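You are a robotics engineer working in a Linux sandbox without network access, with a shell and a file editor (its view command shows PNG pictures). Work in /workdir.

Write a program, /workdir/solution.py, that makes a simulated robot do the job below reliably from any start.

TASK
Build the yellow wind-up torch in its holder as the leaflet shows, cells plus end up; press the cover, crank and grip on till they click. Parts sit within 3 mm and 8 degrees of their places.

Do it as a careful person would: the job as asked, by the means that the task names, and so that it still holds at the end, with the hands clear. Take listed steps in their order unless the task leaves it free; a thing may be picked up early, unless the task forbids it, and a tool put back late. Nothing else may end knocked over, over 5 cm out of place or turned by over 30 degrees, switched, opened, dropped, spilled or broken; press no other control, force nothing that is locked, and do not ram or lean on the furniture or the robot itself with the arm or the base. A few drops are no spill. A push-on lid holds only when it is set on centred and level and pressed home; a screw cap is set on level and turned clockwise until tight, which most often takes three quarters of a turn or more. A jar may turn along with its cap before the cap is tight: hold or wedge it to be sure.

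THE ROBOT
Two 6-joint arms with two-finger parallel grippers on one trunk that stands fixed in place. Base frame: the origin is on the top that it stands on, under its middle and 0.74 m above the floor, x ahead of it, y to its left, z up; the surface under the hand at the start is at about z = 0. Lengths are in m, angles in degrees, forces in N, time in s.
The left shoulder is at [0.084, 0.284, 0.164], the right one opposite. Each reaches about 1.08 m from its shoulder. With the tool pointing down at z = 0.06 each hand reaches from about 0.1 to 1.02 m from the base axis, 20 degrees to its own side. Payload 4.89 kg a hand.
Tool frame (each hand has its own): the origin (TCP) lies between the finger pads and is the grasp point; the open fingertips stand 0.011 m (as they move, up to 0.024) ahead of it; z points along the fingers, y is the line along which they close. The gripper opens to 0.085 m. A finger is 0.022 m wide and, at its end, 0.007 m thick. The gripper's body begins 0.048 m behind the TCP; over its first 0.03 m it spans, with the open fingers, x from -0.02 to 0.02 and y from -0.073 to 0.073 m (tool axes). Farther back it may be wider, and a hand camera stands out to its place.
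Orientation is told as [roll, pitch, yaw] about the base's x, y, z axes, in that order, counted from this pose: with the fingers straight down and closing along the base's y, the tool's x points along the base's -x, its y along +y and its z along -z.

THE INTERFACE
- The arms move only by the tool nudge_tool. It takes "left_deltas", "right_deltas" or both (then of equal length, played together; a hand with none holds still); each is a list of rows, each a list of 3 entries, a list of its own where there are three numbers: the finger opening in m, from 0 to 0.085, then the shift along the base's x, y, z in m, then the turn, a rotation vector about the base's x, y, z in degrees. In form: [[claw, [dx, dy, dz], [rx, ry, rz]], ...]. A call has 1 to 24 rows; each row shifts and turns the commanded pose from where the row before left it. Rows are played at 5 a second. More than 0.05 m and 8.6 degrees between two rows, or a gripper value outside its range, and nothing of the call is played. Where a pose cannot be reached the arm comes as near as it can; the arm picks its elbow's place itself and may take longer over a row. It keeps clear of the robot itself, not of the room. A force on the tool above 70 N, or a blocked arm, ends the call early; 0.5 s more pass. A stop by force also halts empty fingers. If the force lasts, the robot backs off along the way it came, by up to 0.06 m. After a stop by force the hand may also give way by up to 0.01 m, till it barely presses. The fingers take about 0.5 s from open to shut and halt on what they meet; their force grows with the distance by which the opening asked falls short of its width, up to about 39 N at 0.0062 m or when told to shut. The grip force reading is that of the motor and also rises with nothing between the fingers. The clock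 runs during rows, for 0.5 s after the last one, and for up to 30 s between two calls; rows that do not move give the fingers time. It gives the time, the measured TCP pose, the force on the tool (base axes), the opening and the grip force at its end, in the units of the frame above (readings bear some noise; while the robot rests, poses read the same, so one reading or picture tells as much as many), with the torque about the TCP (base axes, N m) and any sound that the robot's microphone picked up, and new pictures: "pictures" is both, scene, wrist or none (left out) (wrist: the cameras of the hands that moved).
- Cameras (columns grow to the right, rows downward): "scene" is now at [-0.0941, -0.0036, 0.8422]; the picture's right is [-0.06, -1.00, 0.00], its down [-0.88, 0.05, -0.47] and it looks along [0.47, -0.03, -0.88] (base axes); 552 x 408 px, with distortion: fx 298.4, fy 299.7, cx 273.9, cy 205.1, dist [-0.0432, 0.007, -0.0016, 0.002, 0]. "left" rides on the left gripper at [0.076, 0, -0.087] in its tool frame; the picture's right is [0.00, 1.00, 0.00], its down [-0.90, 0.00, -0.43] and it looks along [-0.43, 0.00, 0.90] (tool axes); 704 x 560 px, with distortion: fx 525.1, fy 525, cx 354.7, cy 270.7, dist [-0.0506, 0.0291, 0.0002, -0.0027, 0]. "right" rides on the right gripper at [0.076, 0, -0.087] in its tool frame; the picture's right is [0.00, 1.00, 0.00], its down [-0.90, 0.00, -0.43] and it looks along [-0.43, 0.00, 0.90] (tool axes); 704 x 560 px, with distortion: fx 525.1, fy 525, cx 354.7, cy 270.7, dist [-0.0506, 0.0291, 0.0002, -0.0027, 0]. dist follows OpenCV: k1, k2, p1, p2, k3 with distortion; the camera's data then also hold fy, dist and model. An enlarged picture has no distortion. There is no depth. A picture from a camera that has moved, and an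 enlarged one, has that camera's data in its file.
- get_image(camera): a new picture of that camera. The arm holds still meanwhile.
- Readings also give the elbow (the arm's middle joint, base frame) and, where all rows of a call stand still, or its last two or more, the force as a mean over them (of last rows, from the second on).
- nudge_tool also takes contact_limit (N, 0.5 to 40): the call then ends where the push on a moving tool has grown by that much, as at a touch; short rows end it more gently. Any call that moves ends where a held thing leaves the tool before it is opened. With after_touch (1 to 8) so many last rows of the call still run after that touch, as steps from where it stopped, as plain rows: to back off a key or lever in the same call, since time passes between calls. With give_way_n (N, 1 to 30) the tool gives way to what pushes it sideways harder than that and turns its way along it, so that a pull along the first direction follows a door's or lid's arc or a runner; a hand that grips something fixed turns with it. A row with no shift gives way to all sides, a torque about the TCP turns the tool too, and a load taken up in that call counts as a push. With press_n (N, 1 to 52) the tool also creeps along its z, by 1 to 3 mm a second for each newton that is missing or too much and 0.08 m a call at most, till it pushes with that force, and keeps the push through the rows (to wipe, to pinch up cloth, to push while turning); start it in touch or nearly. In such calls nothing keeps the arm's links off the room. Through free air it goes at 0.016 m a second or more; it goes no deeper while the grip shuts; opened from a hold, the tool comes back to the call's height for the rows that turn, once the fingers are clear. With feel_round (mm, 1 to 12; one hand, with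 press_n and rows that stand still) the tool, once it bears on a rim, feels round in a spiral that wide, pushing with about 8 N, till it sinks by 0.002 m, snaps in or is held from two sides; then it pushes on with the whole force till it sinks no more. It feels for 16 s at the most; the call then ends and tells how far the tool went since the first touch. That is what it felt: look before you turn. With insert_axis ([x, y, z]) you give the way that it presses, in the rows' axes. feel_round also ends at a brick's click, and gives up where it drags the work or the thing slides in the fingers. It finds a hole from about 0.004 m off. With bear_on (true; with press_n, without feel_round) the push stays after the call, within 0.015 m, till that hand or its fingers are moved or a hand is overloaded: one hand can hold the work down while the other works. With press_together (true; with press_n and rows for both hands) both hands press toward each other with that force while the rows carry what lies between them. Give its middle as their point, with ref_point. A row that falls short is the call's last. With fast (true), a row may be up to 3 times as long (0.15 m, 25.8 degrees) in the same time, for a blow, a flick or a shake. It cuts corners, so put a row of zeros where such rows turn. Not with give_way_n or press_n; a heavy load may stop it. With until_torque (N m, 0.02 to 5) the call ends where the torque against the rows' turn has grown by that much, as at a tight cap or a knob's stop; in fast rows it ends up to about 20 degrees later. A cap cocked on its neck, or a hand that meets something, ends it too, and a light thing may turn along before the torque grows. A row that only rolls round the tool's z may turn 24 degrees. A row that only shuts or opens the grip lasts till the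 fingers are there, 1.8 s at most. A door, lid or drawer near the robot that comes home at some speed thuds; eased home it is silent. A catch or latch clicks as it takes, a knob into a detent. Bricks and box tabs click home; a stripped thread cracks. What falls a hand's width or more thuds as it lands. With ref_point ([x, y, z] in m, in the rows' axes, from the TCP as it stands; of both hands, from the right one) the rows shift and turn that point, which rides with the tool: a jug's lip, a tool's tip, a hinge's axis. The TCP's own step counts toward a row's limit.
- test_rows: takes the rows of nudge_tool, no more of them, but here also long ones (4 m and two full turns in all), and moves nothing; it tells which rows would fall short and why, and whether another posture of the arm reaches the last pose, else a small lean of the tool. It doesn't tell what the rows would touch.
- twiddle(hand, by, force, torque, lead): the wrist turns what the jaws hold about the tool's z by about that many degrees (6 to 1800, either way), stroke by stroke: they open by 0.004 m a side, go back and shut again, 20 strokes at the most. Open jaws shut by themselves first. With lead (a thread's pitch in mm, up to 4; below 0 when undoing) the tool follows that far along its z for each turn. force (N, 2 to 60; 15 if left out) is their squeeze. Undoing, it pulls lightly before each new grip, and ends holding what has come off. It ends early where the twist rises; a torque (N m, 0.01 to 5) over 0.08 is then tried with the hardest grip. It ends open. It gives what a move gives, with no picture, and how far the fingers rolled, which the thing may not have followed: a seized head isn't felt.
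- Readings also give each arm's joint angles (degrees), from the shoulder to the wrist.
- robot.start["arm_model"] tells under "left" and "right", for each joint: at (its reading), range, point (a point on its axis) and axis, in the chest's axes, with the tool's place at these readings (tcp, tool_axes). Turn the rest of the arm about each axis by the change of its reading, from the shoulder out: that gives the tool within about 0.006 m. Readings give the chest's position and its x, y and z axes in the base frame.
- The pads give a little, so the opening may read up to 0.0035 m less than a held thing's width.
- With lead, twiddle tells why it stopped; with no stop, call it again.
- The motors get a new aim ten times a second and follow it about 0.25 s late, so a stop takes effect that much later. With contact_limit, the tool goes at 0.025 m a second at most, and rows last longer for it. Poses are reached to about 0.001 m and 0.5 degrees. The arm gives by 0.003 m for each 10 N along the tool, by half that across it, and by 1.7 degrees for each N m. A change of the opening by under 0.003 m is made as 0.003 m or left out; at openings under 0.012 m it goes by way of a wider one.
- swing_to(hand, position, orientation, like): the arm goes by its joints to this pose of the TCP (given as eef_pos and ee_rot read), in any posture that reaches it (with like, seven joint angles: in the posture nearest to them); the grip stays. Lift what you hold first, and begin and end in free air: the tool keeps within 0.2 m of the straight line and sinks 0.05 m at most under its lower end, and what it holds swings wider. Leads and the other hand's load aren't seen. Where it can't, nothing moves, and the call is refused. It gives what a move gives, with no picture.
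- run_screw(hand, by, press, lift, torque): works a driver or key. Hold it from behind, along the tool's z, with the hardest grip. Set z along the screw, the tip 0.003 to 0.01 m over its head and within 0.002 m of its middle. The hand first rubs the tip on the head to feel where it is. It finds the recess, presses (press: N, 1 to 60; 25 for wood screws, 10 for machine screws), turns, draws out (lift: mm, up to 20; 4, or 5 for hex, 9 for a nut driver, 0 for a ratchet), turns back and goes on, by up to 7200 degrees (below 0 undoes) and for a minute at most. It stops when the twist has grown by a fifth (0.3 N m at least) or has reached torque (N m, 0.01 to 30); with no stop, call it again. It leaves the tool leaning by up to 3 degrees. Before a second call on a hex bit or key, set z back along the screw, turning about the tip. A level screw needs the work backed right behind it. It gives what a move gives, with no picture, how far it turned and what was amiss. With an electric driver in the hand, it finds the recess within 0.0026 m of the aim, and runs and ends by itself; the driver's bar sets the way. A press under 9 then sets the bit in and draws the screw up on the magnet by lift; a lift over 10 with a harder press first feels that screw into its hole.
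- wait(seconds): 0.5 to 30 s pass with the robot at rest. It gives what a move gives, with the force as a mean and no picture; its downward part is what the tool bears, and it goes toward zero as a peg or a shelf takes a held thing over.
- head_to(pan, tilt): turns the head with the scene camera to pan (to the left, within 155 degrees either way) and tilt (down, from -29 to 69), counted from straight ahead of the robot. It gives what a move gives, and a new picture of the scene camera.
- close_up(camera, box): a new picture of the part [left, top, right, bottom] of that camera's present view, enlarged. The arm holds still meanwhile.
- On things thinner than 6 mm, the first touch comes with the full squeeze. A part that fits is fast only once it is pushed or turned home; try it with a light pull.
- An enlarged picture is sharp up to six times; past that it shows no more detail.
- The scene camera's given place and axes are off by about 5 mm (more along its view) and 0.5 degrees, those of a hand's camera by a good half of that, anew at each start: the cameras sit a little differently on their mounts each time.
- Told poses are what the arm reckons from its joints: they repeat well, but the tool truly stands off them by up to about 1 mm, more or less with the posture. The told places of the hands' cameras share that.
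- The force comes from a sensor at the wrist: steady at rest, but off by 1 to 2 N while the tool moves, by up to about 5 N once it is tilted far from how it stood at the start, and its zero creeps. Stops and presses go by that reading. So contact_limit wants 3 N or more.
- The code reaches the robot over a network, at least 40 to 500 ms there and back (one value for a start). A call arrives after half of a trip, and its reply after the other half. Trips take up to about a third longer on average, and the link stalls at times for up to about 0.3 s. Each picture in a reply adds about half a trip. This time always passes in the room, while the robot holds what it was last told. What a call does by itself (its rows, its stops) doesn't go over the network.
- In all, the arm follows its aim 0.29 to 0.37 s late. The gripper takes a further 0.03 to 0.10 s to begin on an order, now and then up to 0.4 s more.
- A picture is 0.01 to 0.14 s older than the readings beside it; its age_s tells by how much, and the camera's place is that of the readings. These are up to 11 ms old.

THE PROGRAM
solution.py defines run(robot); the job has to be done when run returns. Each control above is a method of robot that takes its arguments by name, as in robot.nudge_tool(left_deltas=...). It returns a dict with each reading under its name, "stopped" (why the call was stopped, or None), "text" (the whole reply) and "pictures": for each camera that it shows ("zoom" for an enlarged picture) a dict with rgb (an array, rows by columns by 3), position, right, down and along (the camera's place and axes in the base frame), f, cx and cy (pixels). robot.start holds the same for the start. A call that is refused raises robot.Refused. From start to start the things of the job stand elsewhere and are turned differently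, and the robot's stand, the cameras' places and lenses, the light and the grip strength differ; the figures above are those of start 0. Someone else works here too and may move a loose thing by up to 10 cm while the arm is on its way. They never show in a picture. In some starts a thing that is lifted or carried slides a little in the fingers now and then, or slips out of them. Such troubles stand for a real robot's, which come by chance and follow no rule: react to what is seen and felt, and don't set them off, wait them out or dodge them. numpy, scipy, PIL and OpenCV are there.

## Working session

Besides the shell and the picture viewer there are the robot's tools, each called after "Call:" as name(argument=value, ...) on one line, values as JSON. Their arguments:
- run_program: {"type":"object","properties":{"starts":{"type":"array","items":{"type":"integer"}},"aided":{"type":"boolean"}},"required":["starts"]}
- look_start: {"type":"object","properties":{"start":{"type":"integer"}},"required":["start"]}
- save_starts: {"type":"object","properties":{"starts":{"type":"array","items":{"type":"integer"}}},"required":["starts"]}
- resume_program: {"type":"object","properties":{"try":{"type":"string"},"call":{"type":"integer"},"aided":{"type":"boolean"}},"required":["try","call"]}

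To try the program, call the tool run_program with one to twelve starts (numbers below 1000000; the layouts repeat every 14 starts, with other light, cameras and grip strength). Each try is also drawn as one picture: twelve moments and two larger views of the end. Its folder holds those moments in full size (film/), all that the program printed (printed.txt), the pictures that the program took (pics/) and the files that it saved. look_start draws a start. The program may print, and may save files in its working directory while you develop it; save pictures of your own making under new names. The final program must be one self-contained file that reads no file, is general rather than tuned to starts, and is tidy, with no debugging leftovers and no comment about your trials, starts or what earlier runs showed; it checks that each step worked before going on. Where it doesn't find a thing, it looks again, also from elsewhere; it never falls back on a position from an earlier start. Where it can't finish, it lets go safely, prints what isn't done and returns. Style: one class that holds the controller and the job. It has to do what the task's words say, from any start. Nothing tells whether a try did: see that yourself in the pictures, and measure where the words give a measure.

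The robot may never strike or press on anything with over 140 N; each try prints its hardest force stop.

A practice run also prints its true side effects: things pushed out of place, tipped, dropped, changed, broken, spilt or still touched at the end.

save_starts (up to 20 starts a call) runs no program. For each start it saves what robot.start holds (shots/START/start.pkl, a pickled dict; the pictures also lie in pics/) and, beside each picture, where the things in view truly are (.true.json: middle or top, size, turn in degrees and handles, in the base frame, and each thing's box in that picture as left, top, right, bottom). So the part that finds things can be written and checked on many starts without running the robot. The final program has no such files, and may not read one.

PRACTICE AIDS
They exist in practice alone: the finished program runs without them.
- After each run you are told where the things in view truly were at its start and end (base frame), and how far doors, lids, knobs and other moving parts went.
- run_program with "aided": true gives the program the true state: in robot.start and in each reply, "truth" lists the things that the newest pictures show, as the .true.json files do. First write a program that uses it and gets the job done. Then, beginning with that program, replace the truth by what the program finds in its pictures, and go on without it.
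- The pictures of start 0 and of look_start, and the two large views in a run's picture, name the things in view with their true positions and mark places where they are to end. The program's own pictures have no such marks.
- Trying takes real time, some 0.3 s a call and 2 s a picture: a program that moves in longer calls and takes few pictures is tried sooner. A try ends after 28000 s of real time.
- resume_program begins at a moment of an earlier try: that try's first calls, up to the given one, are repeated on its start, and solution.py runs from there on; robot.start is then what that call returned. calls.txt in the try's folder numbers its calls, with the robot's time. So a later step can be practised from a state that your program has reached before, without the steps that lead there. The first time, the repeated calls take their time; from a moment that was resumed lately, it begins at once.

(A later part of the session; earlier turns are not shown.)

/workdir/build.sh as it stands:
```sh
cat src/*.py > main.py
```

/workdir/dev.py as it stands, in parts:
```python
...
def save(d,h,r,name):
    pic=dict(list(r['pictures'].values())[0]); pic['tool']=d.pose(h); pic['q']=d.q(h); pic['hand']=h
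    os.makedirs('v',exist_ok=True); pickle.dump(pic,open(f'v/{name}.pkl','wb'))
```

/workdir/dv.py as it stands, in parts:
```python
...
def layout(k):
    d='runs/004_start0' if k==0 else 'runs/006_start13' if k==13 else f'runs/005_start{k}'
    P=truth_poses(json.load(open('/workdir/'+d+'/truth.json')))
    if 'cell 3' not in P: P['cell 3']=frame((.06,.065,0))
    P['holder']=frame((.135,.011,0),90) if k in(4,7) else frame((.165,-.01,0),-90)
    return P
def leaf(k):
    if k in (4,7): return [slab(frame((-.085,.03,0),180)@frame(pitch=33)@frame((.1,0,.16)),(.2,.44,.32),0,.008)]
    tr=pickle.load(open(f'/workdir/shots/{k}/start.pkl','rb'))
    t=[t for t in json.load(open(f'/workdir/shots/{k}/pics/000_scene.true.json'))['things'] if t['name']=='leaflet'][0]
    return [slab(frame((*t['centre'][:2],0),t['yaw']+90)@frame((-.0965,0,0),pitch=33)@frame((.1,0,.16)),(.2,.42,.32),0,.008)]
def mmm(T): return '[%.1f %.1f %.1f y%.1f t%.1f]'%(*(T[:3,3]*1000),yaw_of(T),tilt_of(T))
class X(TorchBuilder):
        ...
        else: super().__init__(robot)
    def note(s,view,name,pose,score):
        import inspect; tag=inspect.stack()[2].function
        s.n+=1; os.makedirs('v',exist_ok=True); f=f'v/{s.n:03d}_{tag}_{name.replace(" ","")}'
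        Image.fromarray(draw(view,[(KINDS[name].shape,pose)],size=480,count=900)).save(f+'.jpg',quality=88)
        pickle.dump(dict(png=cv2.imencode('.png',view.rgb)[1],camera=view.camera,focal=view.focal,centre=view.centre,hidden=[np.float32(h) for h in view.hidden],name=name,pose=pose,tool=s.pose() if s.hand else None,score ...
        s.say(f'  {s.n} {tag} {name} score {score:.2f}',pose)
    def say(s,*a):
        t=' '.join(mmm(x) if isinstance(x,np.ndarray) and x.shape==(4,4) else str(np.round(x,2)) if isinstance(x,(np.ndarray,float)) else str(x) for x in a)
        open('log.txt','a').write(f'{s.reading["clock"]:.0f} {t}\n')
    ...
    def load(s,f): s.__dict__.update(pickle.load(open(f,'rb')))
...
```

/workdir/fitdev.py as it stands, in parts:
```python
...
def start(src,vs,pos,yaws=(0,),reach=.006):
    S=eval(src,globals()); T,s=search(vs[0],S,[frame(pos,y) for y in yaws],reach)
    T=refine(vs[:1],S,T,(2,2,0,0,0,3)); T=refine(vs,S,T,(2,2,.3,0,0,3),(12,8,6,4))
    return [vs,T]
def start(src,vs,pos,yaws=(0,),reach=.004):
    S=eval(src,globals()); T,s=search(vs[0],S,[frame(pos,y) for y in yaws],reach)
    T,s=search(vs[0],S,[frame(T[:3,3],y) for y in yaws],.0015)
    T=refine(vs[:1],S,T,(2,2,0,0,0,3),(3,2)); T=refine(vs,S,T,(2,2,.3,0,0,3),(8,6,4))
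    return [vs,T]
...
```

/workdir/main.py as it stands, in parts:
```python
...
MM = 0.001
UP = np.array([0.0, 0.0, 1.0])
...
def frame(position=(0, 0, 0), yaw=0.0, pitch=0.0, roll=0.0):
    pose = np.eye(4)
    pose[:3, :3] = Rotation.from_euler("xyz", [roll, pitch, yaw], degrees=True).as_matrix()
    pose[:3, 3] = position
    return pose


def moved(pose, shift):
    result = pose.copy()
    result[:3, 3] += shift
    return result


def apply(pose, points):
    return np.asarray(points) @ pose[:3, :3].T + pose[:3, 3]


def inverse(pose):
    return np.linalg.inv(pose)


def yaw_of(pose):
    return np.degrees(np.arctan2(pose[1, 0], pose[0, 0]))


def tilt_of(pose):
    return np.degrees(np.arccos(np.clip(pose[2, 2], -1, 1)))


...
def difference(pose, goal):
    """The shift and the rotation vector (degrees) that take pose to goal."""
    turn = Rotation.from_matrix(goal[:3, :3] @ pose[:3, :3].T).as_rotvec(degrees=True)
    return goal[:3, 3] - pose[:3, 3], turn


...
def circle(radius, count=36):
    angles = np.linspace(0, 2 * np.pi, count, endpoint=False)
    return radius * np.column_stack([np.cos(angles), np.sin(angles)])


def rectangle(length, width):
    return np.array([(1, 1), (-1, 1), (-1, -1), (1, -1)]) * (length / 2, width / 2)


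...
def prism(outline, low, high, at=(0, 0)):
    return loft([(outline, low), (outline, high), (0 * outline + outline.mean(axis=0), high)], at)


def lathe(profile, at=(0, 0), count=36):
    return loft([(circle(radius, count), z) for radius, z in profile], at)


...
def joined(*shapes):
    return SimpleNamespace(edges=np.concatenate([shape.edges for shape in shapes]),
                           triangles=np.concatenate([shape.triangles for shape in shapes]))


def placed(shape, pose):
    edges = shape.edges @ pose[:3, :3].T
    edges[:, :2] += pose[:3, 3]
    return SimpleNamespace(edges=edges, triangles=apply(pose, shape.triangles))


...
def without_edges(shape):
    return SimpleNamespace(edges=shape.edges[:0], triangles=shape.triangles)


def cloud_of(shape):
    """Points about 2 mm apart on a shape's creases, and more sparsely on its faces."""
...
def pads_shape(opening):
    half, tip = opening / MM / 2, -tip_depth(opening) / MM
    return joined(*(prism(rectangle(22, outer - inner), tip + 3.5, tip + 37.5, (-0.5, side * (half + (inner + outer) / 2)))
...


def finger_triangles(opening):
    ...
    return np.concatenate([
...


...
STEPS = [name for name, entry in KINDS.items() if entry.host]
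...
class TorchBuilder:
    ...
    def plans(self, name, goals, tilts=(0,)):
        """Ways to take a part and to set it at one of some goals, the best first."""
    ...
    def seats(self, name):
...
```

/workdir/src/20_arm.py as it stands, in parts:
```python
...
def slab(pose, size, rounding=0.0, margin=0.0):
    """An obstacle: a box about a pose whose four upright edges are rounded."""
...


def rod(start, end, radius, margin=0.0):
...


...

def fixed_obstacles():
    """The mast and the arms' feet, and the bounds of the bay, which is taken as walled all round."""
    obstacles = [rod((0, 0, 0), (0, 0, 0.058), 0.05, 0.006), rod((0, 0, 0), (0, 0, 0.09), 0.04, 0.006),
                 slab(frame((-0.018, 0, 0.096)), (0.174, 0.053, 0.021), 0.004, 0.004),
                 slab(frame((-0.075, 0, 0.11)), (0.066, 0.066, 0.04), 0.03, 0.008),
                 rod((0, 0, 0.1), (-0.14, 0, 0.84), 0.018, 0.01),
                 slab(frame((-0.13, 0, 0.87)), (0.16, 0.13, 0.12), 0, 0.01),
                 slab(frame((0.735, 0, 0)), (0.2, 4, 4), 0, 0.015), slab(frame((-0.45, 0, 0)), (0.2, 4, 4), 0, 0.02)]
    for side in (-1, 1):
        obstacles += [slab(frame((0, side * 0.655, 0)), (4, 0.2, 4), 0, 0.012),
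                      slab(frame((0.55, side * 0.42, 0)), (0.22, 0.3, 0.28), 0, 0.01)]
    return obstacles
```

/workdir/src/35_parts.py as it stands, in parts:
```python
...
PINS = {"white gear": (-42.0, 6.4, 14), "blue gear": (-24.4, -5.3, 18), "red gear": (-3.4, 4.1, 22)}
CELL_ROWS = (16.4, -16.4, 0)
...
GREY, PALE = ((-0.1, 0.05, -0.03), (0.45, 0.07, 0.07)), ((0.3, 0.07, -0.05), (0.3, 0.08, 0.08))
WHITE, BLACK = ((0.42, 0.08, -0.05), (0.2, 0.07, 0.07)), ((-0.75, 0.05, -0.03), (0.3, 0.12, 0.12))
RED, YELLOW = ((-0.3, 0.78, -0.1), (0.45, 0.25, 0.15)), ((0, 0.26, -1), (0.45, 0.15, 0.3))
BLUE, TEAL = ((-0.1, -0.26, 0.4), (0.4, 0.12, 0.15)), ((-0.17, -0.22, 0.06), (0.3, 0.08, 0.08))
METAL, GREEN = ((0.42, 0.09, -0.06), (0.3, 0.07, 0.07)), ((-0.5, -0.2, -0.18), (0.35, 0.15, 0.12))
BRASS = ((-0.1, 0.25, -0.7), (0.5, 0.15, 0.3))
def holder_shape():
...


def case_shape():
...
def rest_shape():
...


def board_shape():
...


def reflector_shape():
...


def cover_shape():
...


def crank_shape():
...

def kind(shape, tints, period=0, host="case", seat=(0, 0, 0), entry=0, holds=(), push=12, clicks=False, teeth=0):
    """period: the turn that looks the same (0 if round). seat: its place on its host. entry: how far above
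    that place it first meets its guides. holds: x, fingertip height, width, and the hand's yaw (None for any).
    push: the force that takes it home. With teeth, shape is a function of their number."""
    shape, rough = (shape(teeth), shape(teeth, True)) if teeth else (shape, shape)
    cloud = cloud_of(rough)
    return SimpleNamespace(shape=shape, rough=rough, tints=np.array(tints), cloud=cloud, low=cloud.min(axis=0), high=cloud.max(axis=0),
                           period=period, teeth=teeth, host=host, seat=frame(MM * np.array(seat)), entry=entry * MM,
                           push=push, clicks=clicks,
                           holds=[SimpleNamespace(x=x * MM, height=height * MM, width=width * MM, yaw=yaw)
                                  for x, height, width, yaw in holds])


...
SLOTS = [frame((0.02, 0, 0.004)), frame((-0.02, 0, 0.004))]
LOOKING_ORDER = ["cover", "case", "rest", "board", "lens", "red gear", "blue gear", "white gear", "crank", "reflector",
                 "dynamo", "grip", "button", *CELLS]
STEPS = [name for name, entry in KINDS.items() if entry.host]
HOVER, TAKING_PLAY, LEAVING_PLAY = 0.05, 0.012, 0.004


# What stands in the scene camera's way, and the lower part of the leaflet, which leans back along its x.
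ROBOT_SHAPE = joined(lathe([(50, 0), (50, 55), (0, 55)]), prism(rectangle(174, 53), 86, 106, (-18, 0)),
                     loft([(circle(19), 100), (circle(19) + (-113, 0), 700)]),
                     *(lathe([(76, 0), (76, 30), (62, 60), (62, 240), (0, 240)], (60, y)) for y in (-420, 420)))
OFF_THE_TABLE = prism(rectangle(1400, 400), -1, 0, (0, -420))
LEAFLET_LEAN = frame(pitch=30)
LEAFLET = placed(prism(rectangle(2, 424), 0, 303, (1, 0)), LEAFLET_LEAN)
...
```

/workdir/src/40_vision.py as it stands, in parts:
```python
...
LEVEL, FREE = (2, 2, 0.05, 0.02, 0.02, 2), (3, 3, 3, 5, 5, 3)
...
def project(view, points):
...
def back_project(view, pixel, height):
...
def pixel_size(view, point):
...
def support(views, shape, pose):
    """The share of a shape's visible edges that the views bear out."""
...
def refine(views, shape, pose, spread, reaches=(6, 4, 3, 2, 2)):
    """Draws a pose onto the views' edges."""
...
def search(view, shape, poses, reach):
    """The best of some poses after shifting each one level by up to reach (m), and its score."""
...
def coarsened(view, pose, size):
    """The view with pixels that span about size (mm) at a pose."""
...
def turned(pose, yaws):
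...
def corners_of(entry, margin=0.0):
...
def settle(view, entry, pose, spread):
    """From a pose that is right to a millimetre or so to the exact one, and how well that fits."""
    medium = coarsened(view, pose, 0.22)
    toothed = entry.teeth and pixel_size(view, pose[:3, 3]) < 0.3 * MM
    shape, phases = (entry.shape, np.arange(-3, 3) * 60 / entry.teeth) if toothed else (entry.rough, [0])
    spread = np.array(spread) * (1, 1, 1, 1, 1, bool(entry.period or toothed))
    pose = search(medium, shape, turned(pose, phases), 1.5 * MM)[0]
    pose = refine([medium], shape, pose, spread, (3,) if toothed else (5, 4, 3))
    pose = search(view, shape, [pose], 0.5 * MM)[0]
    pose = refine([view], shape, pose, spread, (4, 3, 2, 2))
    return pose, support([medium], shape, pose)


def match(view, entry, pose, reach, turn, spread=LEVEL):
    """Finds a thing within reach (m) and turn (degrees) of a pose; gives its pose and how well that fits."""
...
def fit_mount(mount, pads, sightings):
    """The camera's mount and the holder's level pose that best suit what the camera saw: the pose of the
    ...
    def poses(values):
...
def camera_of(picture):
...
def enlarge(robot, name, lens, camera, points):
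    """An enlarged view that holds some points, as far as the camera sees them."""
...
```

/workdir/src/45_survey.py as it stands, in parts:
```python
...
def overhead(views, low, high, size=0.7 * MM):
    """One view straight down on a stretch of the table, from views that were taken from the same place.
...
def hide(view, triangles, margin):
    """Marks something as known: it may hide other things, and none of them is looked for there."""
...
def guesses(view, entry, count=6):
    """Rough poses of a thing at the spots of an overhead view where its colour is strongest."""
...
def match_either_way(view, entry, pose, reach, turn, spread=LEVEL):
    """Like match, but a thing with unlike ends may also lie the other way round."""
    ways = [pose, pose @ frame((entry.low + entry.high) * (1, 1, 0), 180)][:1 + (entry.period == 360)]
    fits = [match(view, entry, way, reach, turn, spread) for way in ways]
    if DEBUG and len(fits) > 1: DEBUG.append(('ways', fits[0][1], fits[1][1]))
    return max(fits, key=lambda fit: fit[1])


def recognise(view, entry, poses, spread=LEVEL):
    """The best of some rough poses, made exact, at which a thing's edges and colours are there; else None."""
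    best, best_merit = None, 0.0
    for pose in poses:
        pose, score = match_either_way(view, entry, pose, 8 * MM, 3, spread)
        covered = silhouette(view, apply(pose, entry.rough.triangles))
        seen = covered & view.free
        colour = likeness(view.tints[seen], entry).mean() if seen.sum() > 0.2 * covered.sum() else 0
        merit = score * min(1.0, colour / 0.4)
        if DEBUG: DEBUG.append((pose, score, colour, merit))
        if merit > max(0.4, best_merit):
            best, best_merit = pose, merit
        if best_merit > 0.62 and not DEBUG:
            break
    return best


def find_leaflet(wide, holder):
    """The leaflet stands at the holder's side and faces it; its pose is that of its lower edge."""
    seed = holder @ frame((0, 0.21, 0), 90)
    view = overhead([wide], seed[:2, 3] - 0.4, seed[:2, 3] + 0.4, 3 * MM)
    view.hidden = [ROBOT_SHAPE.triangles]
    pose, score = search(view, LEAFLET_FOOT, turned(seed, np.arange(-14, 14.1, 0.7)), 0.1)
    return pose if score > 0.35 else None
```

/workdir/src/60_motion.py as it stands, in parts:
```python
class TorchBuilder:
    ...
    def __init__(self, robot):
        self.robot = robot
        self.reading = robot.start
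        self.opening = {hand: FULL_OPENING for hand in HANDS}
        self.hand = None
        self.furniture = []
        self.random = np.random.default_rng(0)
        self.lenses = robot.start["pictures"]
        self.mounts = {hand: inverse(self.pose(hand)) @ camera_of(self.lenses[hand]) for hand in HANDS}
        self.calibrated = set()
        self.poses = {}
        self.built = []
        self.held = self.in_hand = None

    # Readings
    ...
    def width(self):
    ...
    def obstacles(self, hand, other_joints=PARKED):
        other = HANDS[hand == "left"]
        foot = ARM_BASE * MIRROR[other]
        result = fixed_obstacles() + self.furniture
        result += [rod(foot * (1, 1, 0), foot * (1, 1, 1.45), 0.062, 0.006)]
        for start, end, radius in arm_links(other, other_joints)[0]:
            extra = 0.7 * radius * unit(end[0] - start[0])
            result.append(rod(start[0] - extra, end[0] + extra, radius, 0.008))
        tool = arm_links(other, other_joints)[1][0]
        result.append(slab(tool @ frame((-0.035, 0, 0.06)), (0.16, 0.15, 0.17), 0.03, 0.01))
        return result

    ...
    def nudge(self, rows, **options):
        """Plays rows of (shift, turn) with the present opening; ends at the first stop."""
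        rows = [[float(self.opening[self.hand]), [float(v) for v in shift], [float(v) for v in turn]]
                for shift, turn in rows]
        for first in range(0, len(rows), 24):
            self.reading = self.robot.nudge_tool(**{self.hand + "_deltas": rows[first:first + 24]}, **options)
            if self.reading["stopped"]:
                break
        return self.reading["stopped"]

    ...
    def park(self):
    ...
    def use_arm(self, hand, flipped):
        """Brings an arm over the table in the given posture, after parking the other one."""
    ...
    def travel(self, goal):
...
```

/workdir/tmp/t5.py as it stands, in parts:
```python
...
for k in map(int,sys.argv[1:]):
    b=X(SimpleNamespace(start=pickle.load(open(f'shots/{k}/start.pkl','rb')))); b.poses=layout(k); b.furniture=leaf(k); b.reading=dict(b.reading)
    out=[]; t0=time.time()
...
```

View /workdir/tmp/m.png

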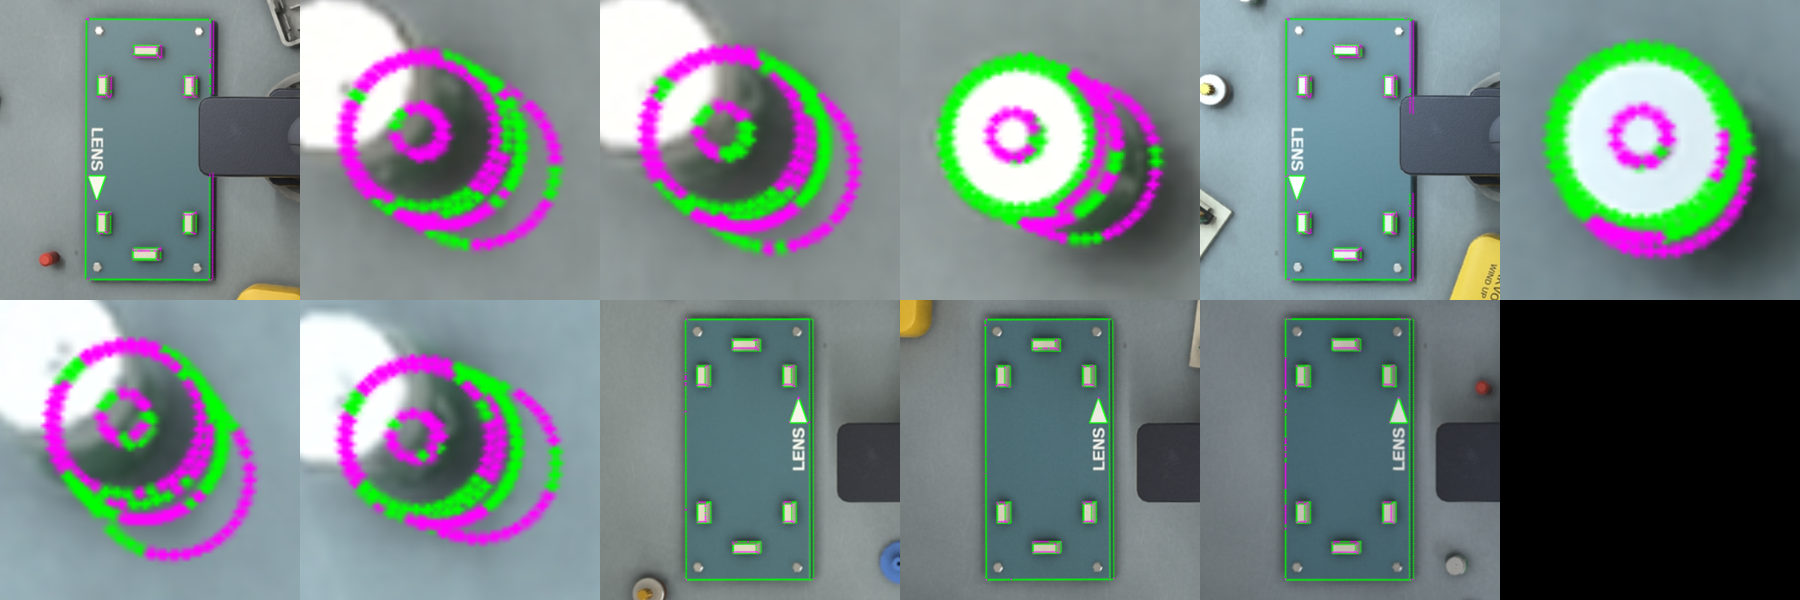

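```bash
cd /workdir; python - <<'E'
p='src/35_parts.py'; s=open(p).read()
a=s.index('def kind('); b=s.index('SLOTS =')
s=s[:a]+'''def cell_shape(smooth=False):
    body = lathe([(6.4, 0), (7.15, 0.75), (7.15, 14.9), (6.45, 15.6), (2, 15.6), (2, 17.1), (0, 17.1)])
    if smooth:
        return joined(without_edges(body), prism(circle(7.1), 15.2, 15.3))
    return joined(body, lathe([(7.16, 10.8), (7.16, 10.81)]))


def kind(shape, tints, period=0, host="case", seat=(0, 0, 0), entry=0, holds=(), press=None, clicks=False,
         rough=None, teeth=0):
    """period: the turn that looks the same (0 if round). seat: its place on its host. entry: how far above
    that place it first meets its guides. holds: x, fingertip height, width, and the hand's yaw (None for any).
    press: x and height of the spot where it may be pushed home. rough: what it looks like from afar."""
    rough = rough or shape
    cloud = cloud_of(rough)
    return SimpleNamespace(
        shape=shape, rough=rough, tints=np.array(tints), cloud=cloud, low=cloud.min(axis=0), high=cloud.max(axis=0),
        period=period, teeth=teeth, host=host, seat=frame(MM * np.array(seat)), entry=entry * MM, clicks=clicks,
        press=press and MM * np.array([press[0], 0, press[1]]),
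        holds=[SimpleNamespace(x=x * MM, height=height * MM, width=width * MM, yaw=yaw) for x, height, width, yaw in holds])


def toothed(shape, teeth, tints, **traits):
    return kind(shape(teeth), tints, rough=shape(teeth, True), teeth=teeth, **traits)


CELLS = [f"cell {number}" for number in (1, 2, 3)]
KINDS = {
    "holder": kind(holder_shape(), [TEAL], 360, None),
    "rest": kind(rest_shape(), [PALE, WHITE], 180, None),
    "case": kind(case_shape(), [GREY], 360, "holder", (2.45, 0, 8), 8.4,
                 [(x, 2.5, 56, 0) for x in (0, 18, -18, -27, 34)], (-3.4, 31.6)),
    **{name: kind(cell_shape(), [METAL, GREEN], seat=(24.5, y, 3), entry=6, rough=cell_shape(True),
                  holds=[(0, 7.5, 14, None), (0, 9.3, 14, None)], press=(0, 17.1)) for name, y in zip(CELLS, CELL_ROWS)},
    "dynamo": toothed(dynamo_shape, 13, [METAL, BRASS], seat=(-54.5, -8, 3), entry=5, holds=[(0, 11.8, 8, None)],
                      press=(0, 20)),
    **{name: toothed(gear_shape, teeth, [tint], seat=PINS[name], entry=9.6, holds=[(0, 5, 10, None)], press=(0, 12))
       for name, teeth, tint in (("white gear", 50, WHITE), ("blue gear", 53, BLUE))},
    "red gear": toothed(red_gear_shape, 60, [RED], seat=PINS["red gear"], entry=9.6, holds=[(0, 4.7, 12, None)],
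                        press=(0, 25.5)),
    "board": kind(board_shape(), [BLACK, GREEN, BRASS, METAL], 180, seat=(39.5, 0, 3), entry=6, holds=[(0, 17.9, 8, 90)]),
    "button": kind(lathe([(5, 0), (5, 15.5), (3.2, 17.5), (0, 17.5)]), [RED], host="board", seat=(0, 0, 22), entry=6,
                   holds=[(0, 5, 10, None)]),
    "lens": kind(joined(prism(rectangle(5.6, 38), 0, 26.4), prism(rectangle(5.65, 38.05), 26.4, 28)), [PALE, WHITE], 180,
                 seat=(66.3, 0, 3), entry=13, holds=[(0, 16, 5.6, 90), (0, 17, 38, 0)], press=(0, 28)),
    "reflector": kind(reflector_shape(), [GREY, METAL], 360, seat=(53.9, 0, 3), entry=6, holds=[(-3, 16, 36, 0)],
                      press=(0, 26)),
    "cover": kind(cover_shape(), [YELLOW], 360, seat=(0, 0, 11), entry=12,
                  holds=[(x, 8, 56, 0) for x in (0, 20, -20, 40, -45)], press=(17, 27), clicks=True),
    "crank": kind(crank_shape(), [BLACK], 360, "cover", (*PINS["red gear"][:2], 28), 8, [(0, 2.5, 16, 0)], (0, 11.4), True),
    "grip": kind(lathe([(7, 0), (7, 14), (5.5, 15.5), (0, 15.5)]), [YELLOW], host="crank", seat=(30, 0, 7), entry=8.2,
                 holds=[(0, 4, 14, None)], press=(0, 15.5), clicks=True),
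}
'''+s[b:]
s=s.replace('["cover", "case", "rest", "board", "lens", "red','["cover", "case", "board", "lens", "rest", "red')
s=s.replace('HOVER, TAKING_PLAY, LEAVING_PLAY = 0.05, 0.012, 0.004\n','HOVER, TAKING_PLAY, LEAVING_PLAY = 0.05, 0.012, 0.004\nTABLE_AREA = np.array([(-0.12, -0.48), (0.46, 0.48)])\n')
open(p,'w').write(s)

p='src/40_vision.py'; s=open(p).read()
s=s.replace('''    toothed = entry.teeth and pixel_size(view, pose[:3, 3]) < 0.3 * MM
    shape, phases = (entry.shape, np.arange(-3, 3) * 60 / entry.teeth) if toothed else (entry.rough, [0])
    spread = np.array(spread) * (1, 1, 1, 1, 1, bool(entry.period or toothed))
    pose = search(medium, shape, turned(pose, phases), 1.5 * MM)[0]
    pose = refine([medium], shape, pose, spread, (3,) if toothed else (5, 4, 3))
''','''    close = pixel_size(view, pose[:3, 3]) < 0.3 * MM
    shape, teeth = (entry.shape, entry.teeth) if close else (entry.rough, 0)
    spread = np.array(spread) * (1, 1, 1, 1, 1, bool(entry.period or teeth))
    pose = search(medium, shape, turned(pose, np.arange(-3, 3) * 60 / teeth if teeth else [0]), 1.5 * MM)[0]
    pose = refine([medium], shape, pose, spread, (3,) if teeth else (5, 4, 3))
''')
open(p,'w').write(s)

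p='src/45_survey.py'; s=open(p).read()
s=s.replace('''    ways = [pose, pose @ frame((entry.low + entry.high) * (1, 1, 0), 180)][:1 + (entry.period == 360)]
    fits = [match(view, entry, way, reach, turn, spread) for way in ways]
''','''    fits = [match(view, entry, pose, reach, turn, spread)]
    if entry.period == 360:
        other = fits[0][0] @ frame((entry.low + entry.high) * (1, 1, 0), 180)
        fits.append(match(view, entry, other, 8 * MM, 3, spread))
''').replace('match_either_way(view, entry, pose, 8 * MM, 3, spread)','match_either_way(view, entry, pose, 3 * MM, 3, spread)')
s=s.replace('def find_leaflet','''def find_holder(view):
    """The holder's pose; its height, which follows from its size, tells how far off the camera's height is."""
    entry, spread = KINDS["holder"], (3, 3, 8, 0.02, 0.02, 2)
    pose = recognise(view, entry, guesses(view, entry))
    if pose is None:
        return None
    spots = [back_project(view, project(view, pose[:3, 3]), height * MM) for height in (-20, -10, 0, 10, 20)]
    fits = [match_either_way(view, entry, frame(spot, yaw_of(pose)), 2 * MM, 0, spread) for spot in spots]
    return max(fits, key=lambda fit: fit[1])[0]


def find_leaflet''')
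open(p,'w').write(s)

p='src/20_arm.py'; s=open(p).read()
s=s.replace('''                      slab(frame((0.55, side * 0.42, 0)), (0.22, 0.3, 0.28), 0, 0.01)]''','''                      *(slab(frame((x, side * 0.42, 0)), (0.22, 0.3, 0.28), 0, 0.01) for x in (0.55, -0.26))]''')
s=s.replace('''"""The mast and the arms' feet, and the bounds of the bay, which is taken as walled all round."""''','''"""The mast, and the bounds of the bay, which is taken as walled all round with cartons in its corners."""''')
open(p,'w').write(s.rstrip()+'\n')

p='src/60_motion.py'; s=open(p).read()
s=s.replace('''        self.furniture = []
''','''        self.leaflet = None
        self.scene_error = np.eye(4)
''').replace('''        self.held = self.in_hand = None
''','''        self.held = self.in_hand = self.sight_bias = None
        self.snaps = 0
''').replace('''        result = fixed_obstacles() + self.furniture
        result += [rod(foot * (1, 1, 0), foot * (1, 1, 1.45), 0.062, 0.006)]
''','''        result = [*fixed_obstacles(), rod(foot * (1, 1, 0), foot * (1, 1, 1.45), 0.062, 0.006),
                  slab(self.leaflet @ LEAFLET_LEAN @ frame((0.1, 0, 0.152)), (0.2, 0.43, 0.304), 0, 0.008)]
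''').replace('''            if self.reading["stopped"]:
                break
''','''            self.snaps += "snap" in str(self.reading.get("heard"))
            self.say("heard", self.reading.get("heard"), "stopped", self.reading["stopped"]) if self.reading.get("heard") or self.reading["stopped"] else 0
            if self.reading["stopped"]:
                break
''')
open(p,'w').write(s)
E
cat > src/70_seeing.py <<'E'

    # Seeing with the scene camera

    def scene_views(self):
        """The whole scene, and a sharp view straight down on the table, with the arms out of the way."""
        self.park()
        self.reading = self.robot.head_to(pan=0, tilt=69)
        lens = self.reading["pictures"]["scene"]
        camera = self.scene_error @ camera_of(lens)
        xs, ys = np.linspace(*TABLE_AREA, 4).T
        tiles = [list(itertools.product(xs[i:i + 2], ys[j:j + 2], [0])) for i in range(3) for j in range(3)]
        wide = enlarge(self.robot, "scene", lens, camera, [(-0.1, -2, 0), (1, 2, 0)])
        return wide, overhead([enlarge(self.robot, "scene", lens, camera, tile) for tile in tiles], *TABLE_AREA)

    def get_bearings(self):
        """Finds the holder and the leaflet, lines the cameras up on the holder, and finds the parts."""
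        for _ in range(3):
            wide, view = self.scene_views()
            seen = find_holder(view)
            if seen is not None:
                wide.camera = moved(wide.camera, -seen[2, 3] * UP)
                self.poses["holder"] = moved(seen, -seen[2, 3] * UP)
                self.leaflet = find_leaflet(wide, self.poses["holder"])
            if self.leaflet is not None:
                break
        else:
            raise RuntimeError("the holder or the leaflet is not in sight")
        self.say("holder", seen, "leaflet", self.leaflet)
        self.leaflet = inverse(self.poses["holder"]) @ self.leaflet
        self.use_arm("right", False)
        self.calibrate()
        self.scene_error = self.poses["holder"] @ inverse(seen)
        view.camera = self.scene_error @ view.camera
        self.take_stock(view, forget=True)

    def take_stock(self, view, forget):
        """Finds the loose things in an overhead view, first where they were seen before. If it shows the
        whole table, those that are no longer there are forgotten."""
        holder = self.poses["holder"]
        hide(view, ROBOT_SHAPE.triangles, 4 * MM)
        hide(view, apply(holder @ self.leaflet, LEAFLET.triangles), 4 * MM)
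        hide(view, apply(holder, OFF_THE_TABLE.triangles), 0)
        for name in ["holder", *self.built]:
            hide(view, apply(self.poses[name], KINDS[name].rough.triangles), 2 * MM)
        loose = [name for name in LOOKING_ORDER if name not in self.built]
        earlier = {name: [self.poses.pop(name)] for name in loose if name in self.poses}
        rest = recognise(view, KINDS["rest"], itertools.chain(earlier.get("rest", []), guesses(view, KINDS["rest"])))
        if rest is not None:
            earlier.update({name: [rest @ slot for slot in SLOTS] + earlier.get(name, []) for name in ("board", "lens")})
            earlier["rest"] = [rest]
        for anywhere, name in itertools.product((False, True), loose):
            entry = KINDS[name]
            if name not in self.poses:
                pose = recognise(view, entry, guesses(view, entry) if anywhere else earlier.get(name, []))
                if pose is not None:
                    self.poses[name] = pose
                    hide(view, apply(pose, entry.rough.triangles), 2 * MM)
        self.stock(view, loose)

    # Seeing with the hands' cameras

    def look(self, points, ignore=()):
        """A close-up of some points by the working hand's camera; other known things may hide parts of it."""
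        camera = self.pose() @ self.mounts[self.hand]
        view = enlarge(self.robot, self.hand, self.lenses[self.hand], camera, points)
        view.hidden = [apply(self.pose(), finger_triangles(self.width()))]
        for name in self.poses:
            pose = self.pose_of(name)
            if name not in ignore and np.linalg.norm(pose[:2, 3] - np.mean(points, axis=0)[:2]) < 0.16:
                view.hidden.append(apply(pose, KINDS[name].rough.triangles))
        return view

    def look_at(self, name, margin):
        return self.look(apply(self.pose_of(name), corners_of(KINDS[name], margin + 2 * MM)), [name])

    def pose_of(self, name):
        return self.pose() @ self.in_hand if name == self.held else self.poses[name]

    def calibrate(self):
        """Finds how the working hand's camera sits on its mount, from views of its fingers and of the holder."""
        hand, entry = self.hand, KINDS["holder"]
        self.opening[hand] = 0.04
        views = []
        for yaw, height in ((0, 0.12), (120, 0.07), (180, 0.13), (-120, 0.08), (-60, 0.13), (60, 0.1), (150, 0.1), (-150, 0.1)):
            above = frame(self.poses["holder"][:3, 3] + (0, 0, height + 0.02 * bool(self.built)), yaw)
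            if len(views) < 5 and self.travel(above @ frame((-0.025, 0, 0))):
                self.rest()
                views.append((self.pose(), self.look_at("holder", 0.02)))
        tool, pads = self.pose(), pads_shape(self.width())
        view = self.look(apply(tool, pads.triangles.reshape(-1, 3)))
        view.hidden = []
        found = search(coarsened(view, tool, 0.2), pads, [tool @ frame((0, 0, z * MM)) for z in range(-7, 8)], 7 * MM)[0]
        found = refine([view], pads, found, (2, 2, 2, 0.5, 0.5, 0.5), (6, 4, 3, 2))
        self.say("pads", support([view], pads, found), inverse(tool) @ found)
        found = inverse(view.camera) @ found
        mount, holder = moved(self.mounts[hand], -(self.mounts[hand] @ found)[:3, 3]), self.poses["holder"]
        for reach, turn in ((0.025, 2), (2 * MM, 0)):
            sightings = []
            for tool, view in views:
                view.camera = tool @ mount
                pose, score = match(view, entry, holder, reach, turn, (3, 3, 2, 0.7, 0.7, 2))
                self.note(view, "holder", pose, score) if not turn else 0
                if score > 0.35:
                    sightings.append((tool, inverse(view.camera) @ pose))
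            if len(sightings) < 3:
                raise RuntimeError(f"the {hand} hand's camera does not see the holder")
            mount, holder = fit_mount(self.mounts[hand], found, sightings)
        self.say("mount", inverse(self.mounts[hand]) @ mount, "holder", holder)
        self.mounts[hand] = mount
        self.calibrated.add(hand)
        self.shift_assembly(holder @ inverse(self.poses["holder"]))

    def shift_assembly(self, change):
        for member in ["holder", *self.built]:
            self.poses[member] = change @ self.poses[member]

    def sight_host(self, name):
        """Measures the place of what a part goes onto, by way of all that bears it; tells whether it is there."""
        chain = [KINDS[name].host]
        while KINDS[chain[-1]].host:
            chain.append(KINDS[chain[-1]].host)
        host, seat = self.poses[chain[0]], self.poses[chain[0]] @ KINDS[name].seat
        radius = max(0.05, KINDS[name].high[0] + 0.03)
        view = self.look(apply(seat, np.column_stack([circle(radius, 8), np.zeros(8)])), chain)
        whole = joined(*(placed(KINDS[member].shape, inverse(host) @ self.poses[member]) for member in chain))
        pose = search(coarsened(view, host, 0.3), whole, turned(host, (-0.7, 0, 0.7)), 4 * MM)[0]
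        pose = refine([coarsened(view, host, 0.22)], whole, pose, LEVEL, (4, 3, 2))
        score = support([coarsened(view, host, 0.22)], whole, pose)
        self.note(view, chain[0], pose, score, whole)
        if score < 0.35:
            return False
        self.shift_assembly(pose @ inverse(host))
        view.hidden += [apply(self.poses[member], KINDS[member].rough.triangles) for member in chain[1:]]
        if chain[0] != "cover":
            self.poses[chain[0]] = refine([view], KINDS[chain[0]].shape, pose, (1, 1, 0.05, 0.02, 0.02, 1), (4, 3, 2))
            self.say("  host alone", inverse(pose) @ self.poses[chain[0]], support([coarsened(view, host, 0.22)], KINDS[chain[0]].shape, self.poses[chain[0]]))
        return True

    def check_hold(self):
        """Looks at the part in the hand and follows it if it has slid; tells whether it was made out."""
        entry, expected = KINDS[self.held], self.pose_of(self.held) @ self.sight_bias
        view = self.look_at(self.held, 6 * MM)
        pose, score = settle(view, entry, expected, FREE)
        self.note(view, self.held, pose, score)
        shift, turn = difference(expected, pose)
        self.say("  slide", shift * 1000, turn)
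        if np.linalg.norm(shift) > 0.7 * MM or np.linalg.norm(turn[:2]) > 1.5:
            self.in_hand = inverse(self.pose()) @ pose @ inverse(self.sight_bias)
        return score > 0.35
E
python - <<'E'
p='/workdir/src/60_motion.py'; s=open(p).read()
s=s.replace('slab(self.leaflet @ LEAFLET_LEAN','slab(self.poses["holder"] @ self.leaflet @ LEAFLET_LEAN')
open(p,'w').write(s)
E
sed -n 1,30p src/80_job.py >/dev/null; sh build.sh; sed -i 's/b.furniture=leaf(k);/b.leaflet=leaf(k);/' tmp/t5.py; python - <<'E'
p='/workdir/dv.py'; s=open(p).read()
a=s.index('def leaf(k)'); b=s.index('def mmm')
s=s[:a]+'''def leaf(k):
    H=layout(k)['holder']
    if k in (4,7): return inverse(H)@frame((-.085,.03,0),180 if k==4 else 175.7)
    t=[t for t in json.load(open(f'/workdir/shots/{k}/pics/000_scene.true.json'))['things'] if t['name']=='leaflet'][0]
    return inverse(H)@frame((*t['centre'][:2],0),t['yaw']+90)@frame((-.0965,0,0))
'''+s[b:]
s=s.replace("def note(s,view,name,pose,score):","def note(s,view,name,pose,score,shape=None):").replace("[(KINDS[name].shape,pose)]","[(shape or KINDS[name].shape,pose)]")
s=s.replace("    def say(s,*a):","""    def stock(s,view,loose):
        s.n+=1; os.makedirs('v',exist_ok=True); f=f'v/{s.n:03d}_stock'
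        pickle.dump(dict(png=cv2.imencode('.png',view.rgb)[1],camera=view.camera,focal=view.focal,centre=view.centre,poses=dict(s.poses),built=list(s.built)),open(f+'.pkl','wb'))
        im=view.rgb.copy()
        for n in loose:
            if n in s.poses: cv2.putText(im,n,tuple(int(x) for x in project(view,s.poses[n][:3,3])+(14,-14)),0,.5,(255,0,255),1)
        Image.fromarray(im).save(f+'.jpg',quality=88)
        s.say(f'  {s.n} stock MISSING',[n for n in loose if n not in s.poses],*[x for n in loose if n in s.poses for x in (n,s.poses[n])])
    def say(s,*a):""")
open(p,'w').write(s)
E
OMP_NUM_THREADS=1 python tmp/t5.py 0 1 2 3 4 5 6 & OMP_NUM_THREADS=1 python tmp/t5.py 7 8 9 10 11 12 13; wait
```

```text
0 case:r5.9 cell 1:r8.5 cell 2:r5.7 cell 3:r10.0 dynamo:r4.3 white gear:r6.2 blue gear:lB5.8 red gear:r6.6 BOARD:r5.1t42 button:rB4.5 lens:rB4.6 reflector:rB5.2 cover:rB2.6 CRANK:NONE grip:rB2.4 5
1 case:r7.7 cell 1:r5.0 cell 2:r6.8 cell 3:r11.8 dynamo:lB6.3 white gear:lB9.8 blue gear:lB3.1 RED GEAR:lB4.4t15 board:rB8.4 button:rB2.9 lens:rB5.6 reflector:rB5.3 cover:rB2.4 CRANK:NONE grip:rB2.6 7
2 case:l4.9 cell 1:r8.6 cell 2:r5.4 cell 3:r10.2 dynamo:lB4.8 white gear:lB6.7 blue gear:lB6.1 RED GEAR:lB3.7t15 board:rB7.3 button:rB2.5 lens:rB4.1 reflector:rB5.4 cover:rB2.4 CRANK:NONE grip:rB2.8 7
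3 case:l4.7 cell 1:lB9.3 cell 2:r7.6 cell 3:r8.1 dynamo:lB4.7 white gear:lB6.0 blue gear:lB5.4 RED GEAR:lB3.8t15 BOARD:rB6.9t15 button:r3.2 lens:rB6.7 REFLECTOR:NONE cover:rB2.3 CRANK:NONE grip:rB2.3 8
4 case:rB21.8 CELL 1:rB1.7t0 cell 2:rB7.1 cell 3:rB10.3 dynamo:rB3.0 white gear:rB6.6 blue gear:rB3.7 red gear:rB3.2 board:l4.6 button:l2.6 lens:lB4.7 reflector:lB5.6 cover:lB4.6 crank:lB4.0 grip:lB2.7 9
5 case:l4.8 cell 1:lB8.8 cell 2:lB7.2 cell 3:r10.5 DYNAMO:r6.1t30 white gear:lB8.8 blue gear:lB3.0 RED GEAR:lB4.0t15 BOARD:l9.1t42 button:rB4.5 lens:rB5.7 reflector:rB6.2 cover:rB2.8 crank:rB3.2 grip:l7.2 9
6 case:l4.6 cell 1:r8.5 cell 2:r5.3 cell 3:r8.2 dynamo:r2.6 white gear:lB11.7 blue gear:lB3.4 RED GEAR:lB3.8t15 BOARD:rB7.4t15 button:r3.2 LENS:rB6.4t15 reflector:rB7.2 cover:rB2.8 CRANK:NONE grip:rB3.1 8
7 case:rB16.4 CELL 1:rB6.7t30 CELL 2:rB4.4t15 cell 3:rB10.3 dynamo:rB3.0 white gear:rB6.6 blue gear:rB3.7 red gear:rB3.2 board:l4.6 button:lB4.8 lens:lB2.8 reflector:lB5.5 cover:lB4.6 crank:lB5.7 grip:lB2.7 13
8 case:l4.7 cell 1:lB8.6 CELL 2:lB4.1t15 cell 3:lB9.7 dynamo:lB2.7 white gear:lB9.3 blue gear:lB3.2 red gear:r6.5 BOARD:rB7.6t15 button:r4.1 LENS:rB6.6t15 reflector:r4.0 cover:r1.0 CRANK:l7.3t30 grip:rB4.3 11
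9 case:l4.4 cell 1:l5.2 cell 2:lB9.2 cell 3:lB11.5 dynamo:lB2.7 white gear:lB6.0 blue gear:lB6.5 RED GEAR:lB3.9t15 BOARD:rB6.9t15 button:r4.2 lens:rB7.8 reflector:rB5.2 cover:rB2.5 crank:rB3.6 GRIP:rB3.7t15 9
10 case:l4.3 cell 1:lB8.6 cell 2:lB7.3 cell 3:lB9.7 dynamo:lB5.9 white gear:lB8.3 blue gear:lB3.0 RED GEAR:lB3.9t15 board:rB6.7 BUTTON:rB6.6t30 lens:rB3.5 reflector:l10.3 cover:l1.5 CRANK:NONE grip:l2.6 9
11 case:l4.3 cell 1:l6.0 cell 2:r8.8 CELL 3:r4.4t15 dynamo:lB4.8 WHITE GEAR:lB3.6t15 blue gear:lB4.1 red gear:lB4.4 board:rB9.3 button:rB2.5 lens:rB5.3 reflector:rB5.2 cover:rB4.9 CRANK:NONE grip:l7.3 11
12 case:l4.3 cell 1:lB8.8 CELL 2:lB3.6t15 cell 3:lB9.7 DYNAMO:lB3.9t15 white gear:lB6.0 BLUE GEAR:lB3.8t15 RED GEAR:lB5.0t30 board:rB6.8 button:rB2.5 lens:rB2.9 reflector:rB5.3 cover:rB2.8 CRANK:rB5.0t15 GRIP:rB3.5t15 18
13 case:l4.4 cell 1:lB10.1 cell 2:lB7.2 cell 3:lB9.7 dynamo:lB2.7 white gear:lB6.0 blue gear:lB4.0 red gear:lB5.0 BOARD:NONE BUTTON:r6.3t30 LENS:rB7.2t15 reflector:rB8.1 cover:rB2.3 crank:rB4.3 GRIP:rB4.9t30 10
```

```bash
cd /workdir; python - <<'E'
p='src/20_arm.py'; s=open(p).read()
a=s.index('def fixed_obstacles')
s=s[:a]+'''MAST = [rod((0, 0, 0), (0, 0, 0.058), 0.05, 0.006), rod((0, 0, 0), (0, 0, 0.09), 0.04, 0.006),
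        slab(frame((-0.018, 0, 0.096)), (0.174, 0.053, 0.021), 0.004, 0.004),
        slab(frame((-0.075, 0, 0.11)), (0.066, 0.066, 0.04), 0.03, 0.008),
        rod((0, 0, 0.1), (-0.14, 0, 0.84), 0.018, 0.01), slab(frame((-0.13, 0, 0.87)), (0.16, 0.13, 0.12), 0, 0.01)]


def bay_round(holder):
    """The walls behind and beside the holder, which is bolted to the table, and the cartons along them."""
    return [slab(holder @ frame((0, 0.57, 0)), (4, 0.2, 4), 0, 0.02), slab(holder @ frame((0.645, 0, 0)), (0.2, 4, 4), 0, 0.015),
            slab(holder @ frame((0, 0.39, 0)), (4, 0.22, 0.28), 0, 0.01),
            slab(holder @ frame((-1.2, 0.35, 0)), (1, 0.3, 0.6), 0, 0.01)]
'''
open(p,'w').write(s)
p='src/60_motion.py'; s=open(p).read()
s=s.replace('result = [*fixed_obstacles(), rod','result = [*MAST, *bay_round(self.poses["holder"]), rod')
open(p,'w').write(s)
E
cat > tmp/t5.py <<'E'
import sys; sys.path.insert(0,'/workdir')
from dv import *
def d(p): return f"{p.hand[0]}{'B' if p.flipped else ''}{p.cost:.0f}"+(f"t{tilt_of(p.grasp):.0f}" if tilt_of(p.grasp)>1 else '')
for k in map(int,sys.argv[1:]):
    b=X(SimpleNamespace(start=pickle.load(open(f'shots/{k}/start.pkl','rb')))); b.poses=layout(k); b.leaflet=leaf(k); b.reading=dict(b.reading)
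    out=[]; t0=time.time()
    for name in STEPS:
        p=b.plans(name,b.seats(name))
        if p and p[0].cost<12:
            p=p[0]; b.hand=p.hand; b.reading[p.hand+'_joint angles']=[0,0,0,0,0,-90 if p.flipped else 90,0]
        else:
            q=b.plans(name,b.seats(name),(10,-10,20,-20,30,-30,42,-42))
            r=b.plans(name,[frame((.26,y,0),a) for y in (.03,-.03) for a in ((0,90) if KINDS[name].period else (0,))],(0,10,-10,20,-20,30,-30,42,-42))
            out.append(name+str(np.round(b.poses[name][:2,3]*1000).astype(int))+' '+'/'.join(d(x[0]) if x else '-' for x in (p,q,r)))
        b.poses[name]=b.seats(name)[0]
    print(k,' | '.join(out),round(time.time()-t0))
E
sh build.sh; OMP_NUM_THREADS=1 python tmp/t5.py 0 1 2 3 4 5 6 & OMP_NUM_THREADS=1 python tmp/t5.py 7 8 9 10 11 12 13; wait
```

```text
0 crank[  61 -312] -/-/- 4
1 crank[  89 -301] -/l5t10/l4t10 4
2 crank[  63 -297] -/-/rB12t42 4
3 reflector[ 61 -88] -/rB8t20/l6t30 4
4 case[  31 -145] -/-/r5 | cell 1[ 173 -162] -/r6t30/r2 17
5 dynamo[24 78] -/r4t30/l4t10 | board[ 30 -84] -/r8t42/r7t42 9
6 board[ -14 -147] -/rB6t10/rB5t10 | crank[   9 -283] -/rB6t30/rB4t20 5
7 case[  28 -251] rB17/-/rB6 | cell 1[-33 -88] -/rB10t30/rB9t30 | cell 2[ 120 -265] -/r7t20/r5t20 | cell 3[ 212 -107] r12/l7t30/r3 37
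8 cell 2[60 64] -/r5t30/r3t10 | board[  7 -94] -/l7t20/l6t20 | lens[  -6 -132] -/l3t20/l2t20 | crank[ 102 -308] -/l5t20/l5t20 17
9  3
10 button[ 66 -37] -/l5t30/l5t30 8
11 crank[  80 -312] -/-/- 4
12 dynamo[67 62] -/r3t20/r3t20 8
13 board[ -3 -80] -/-/- | button[ 61 -57] -/r5t30/r4t30 | lens[  -5 -120] -/l5t20/l5t20 11
```

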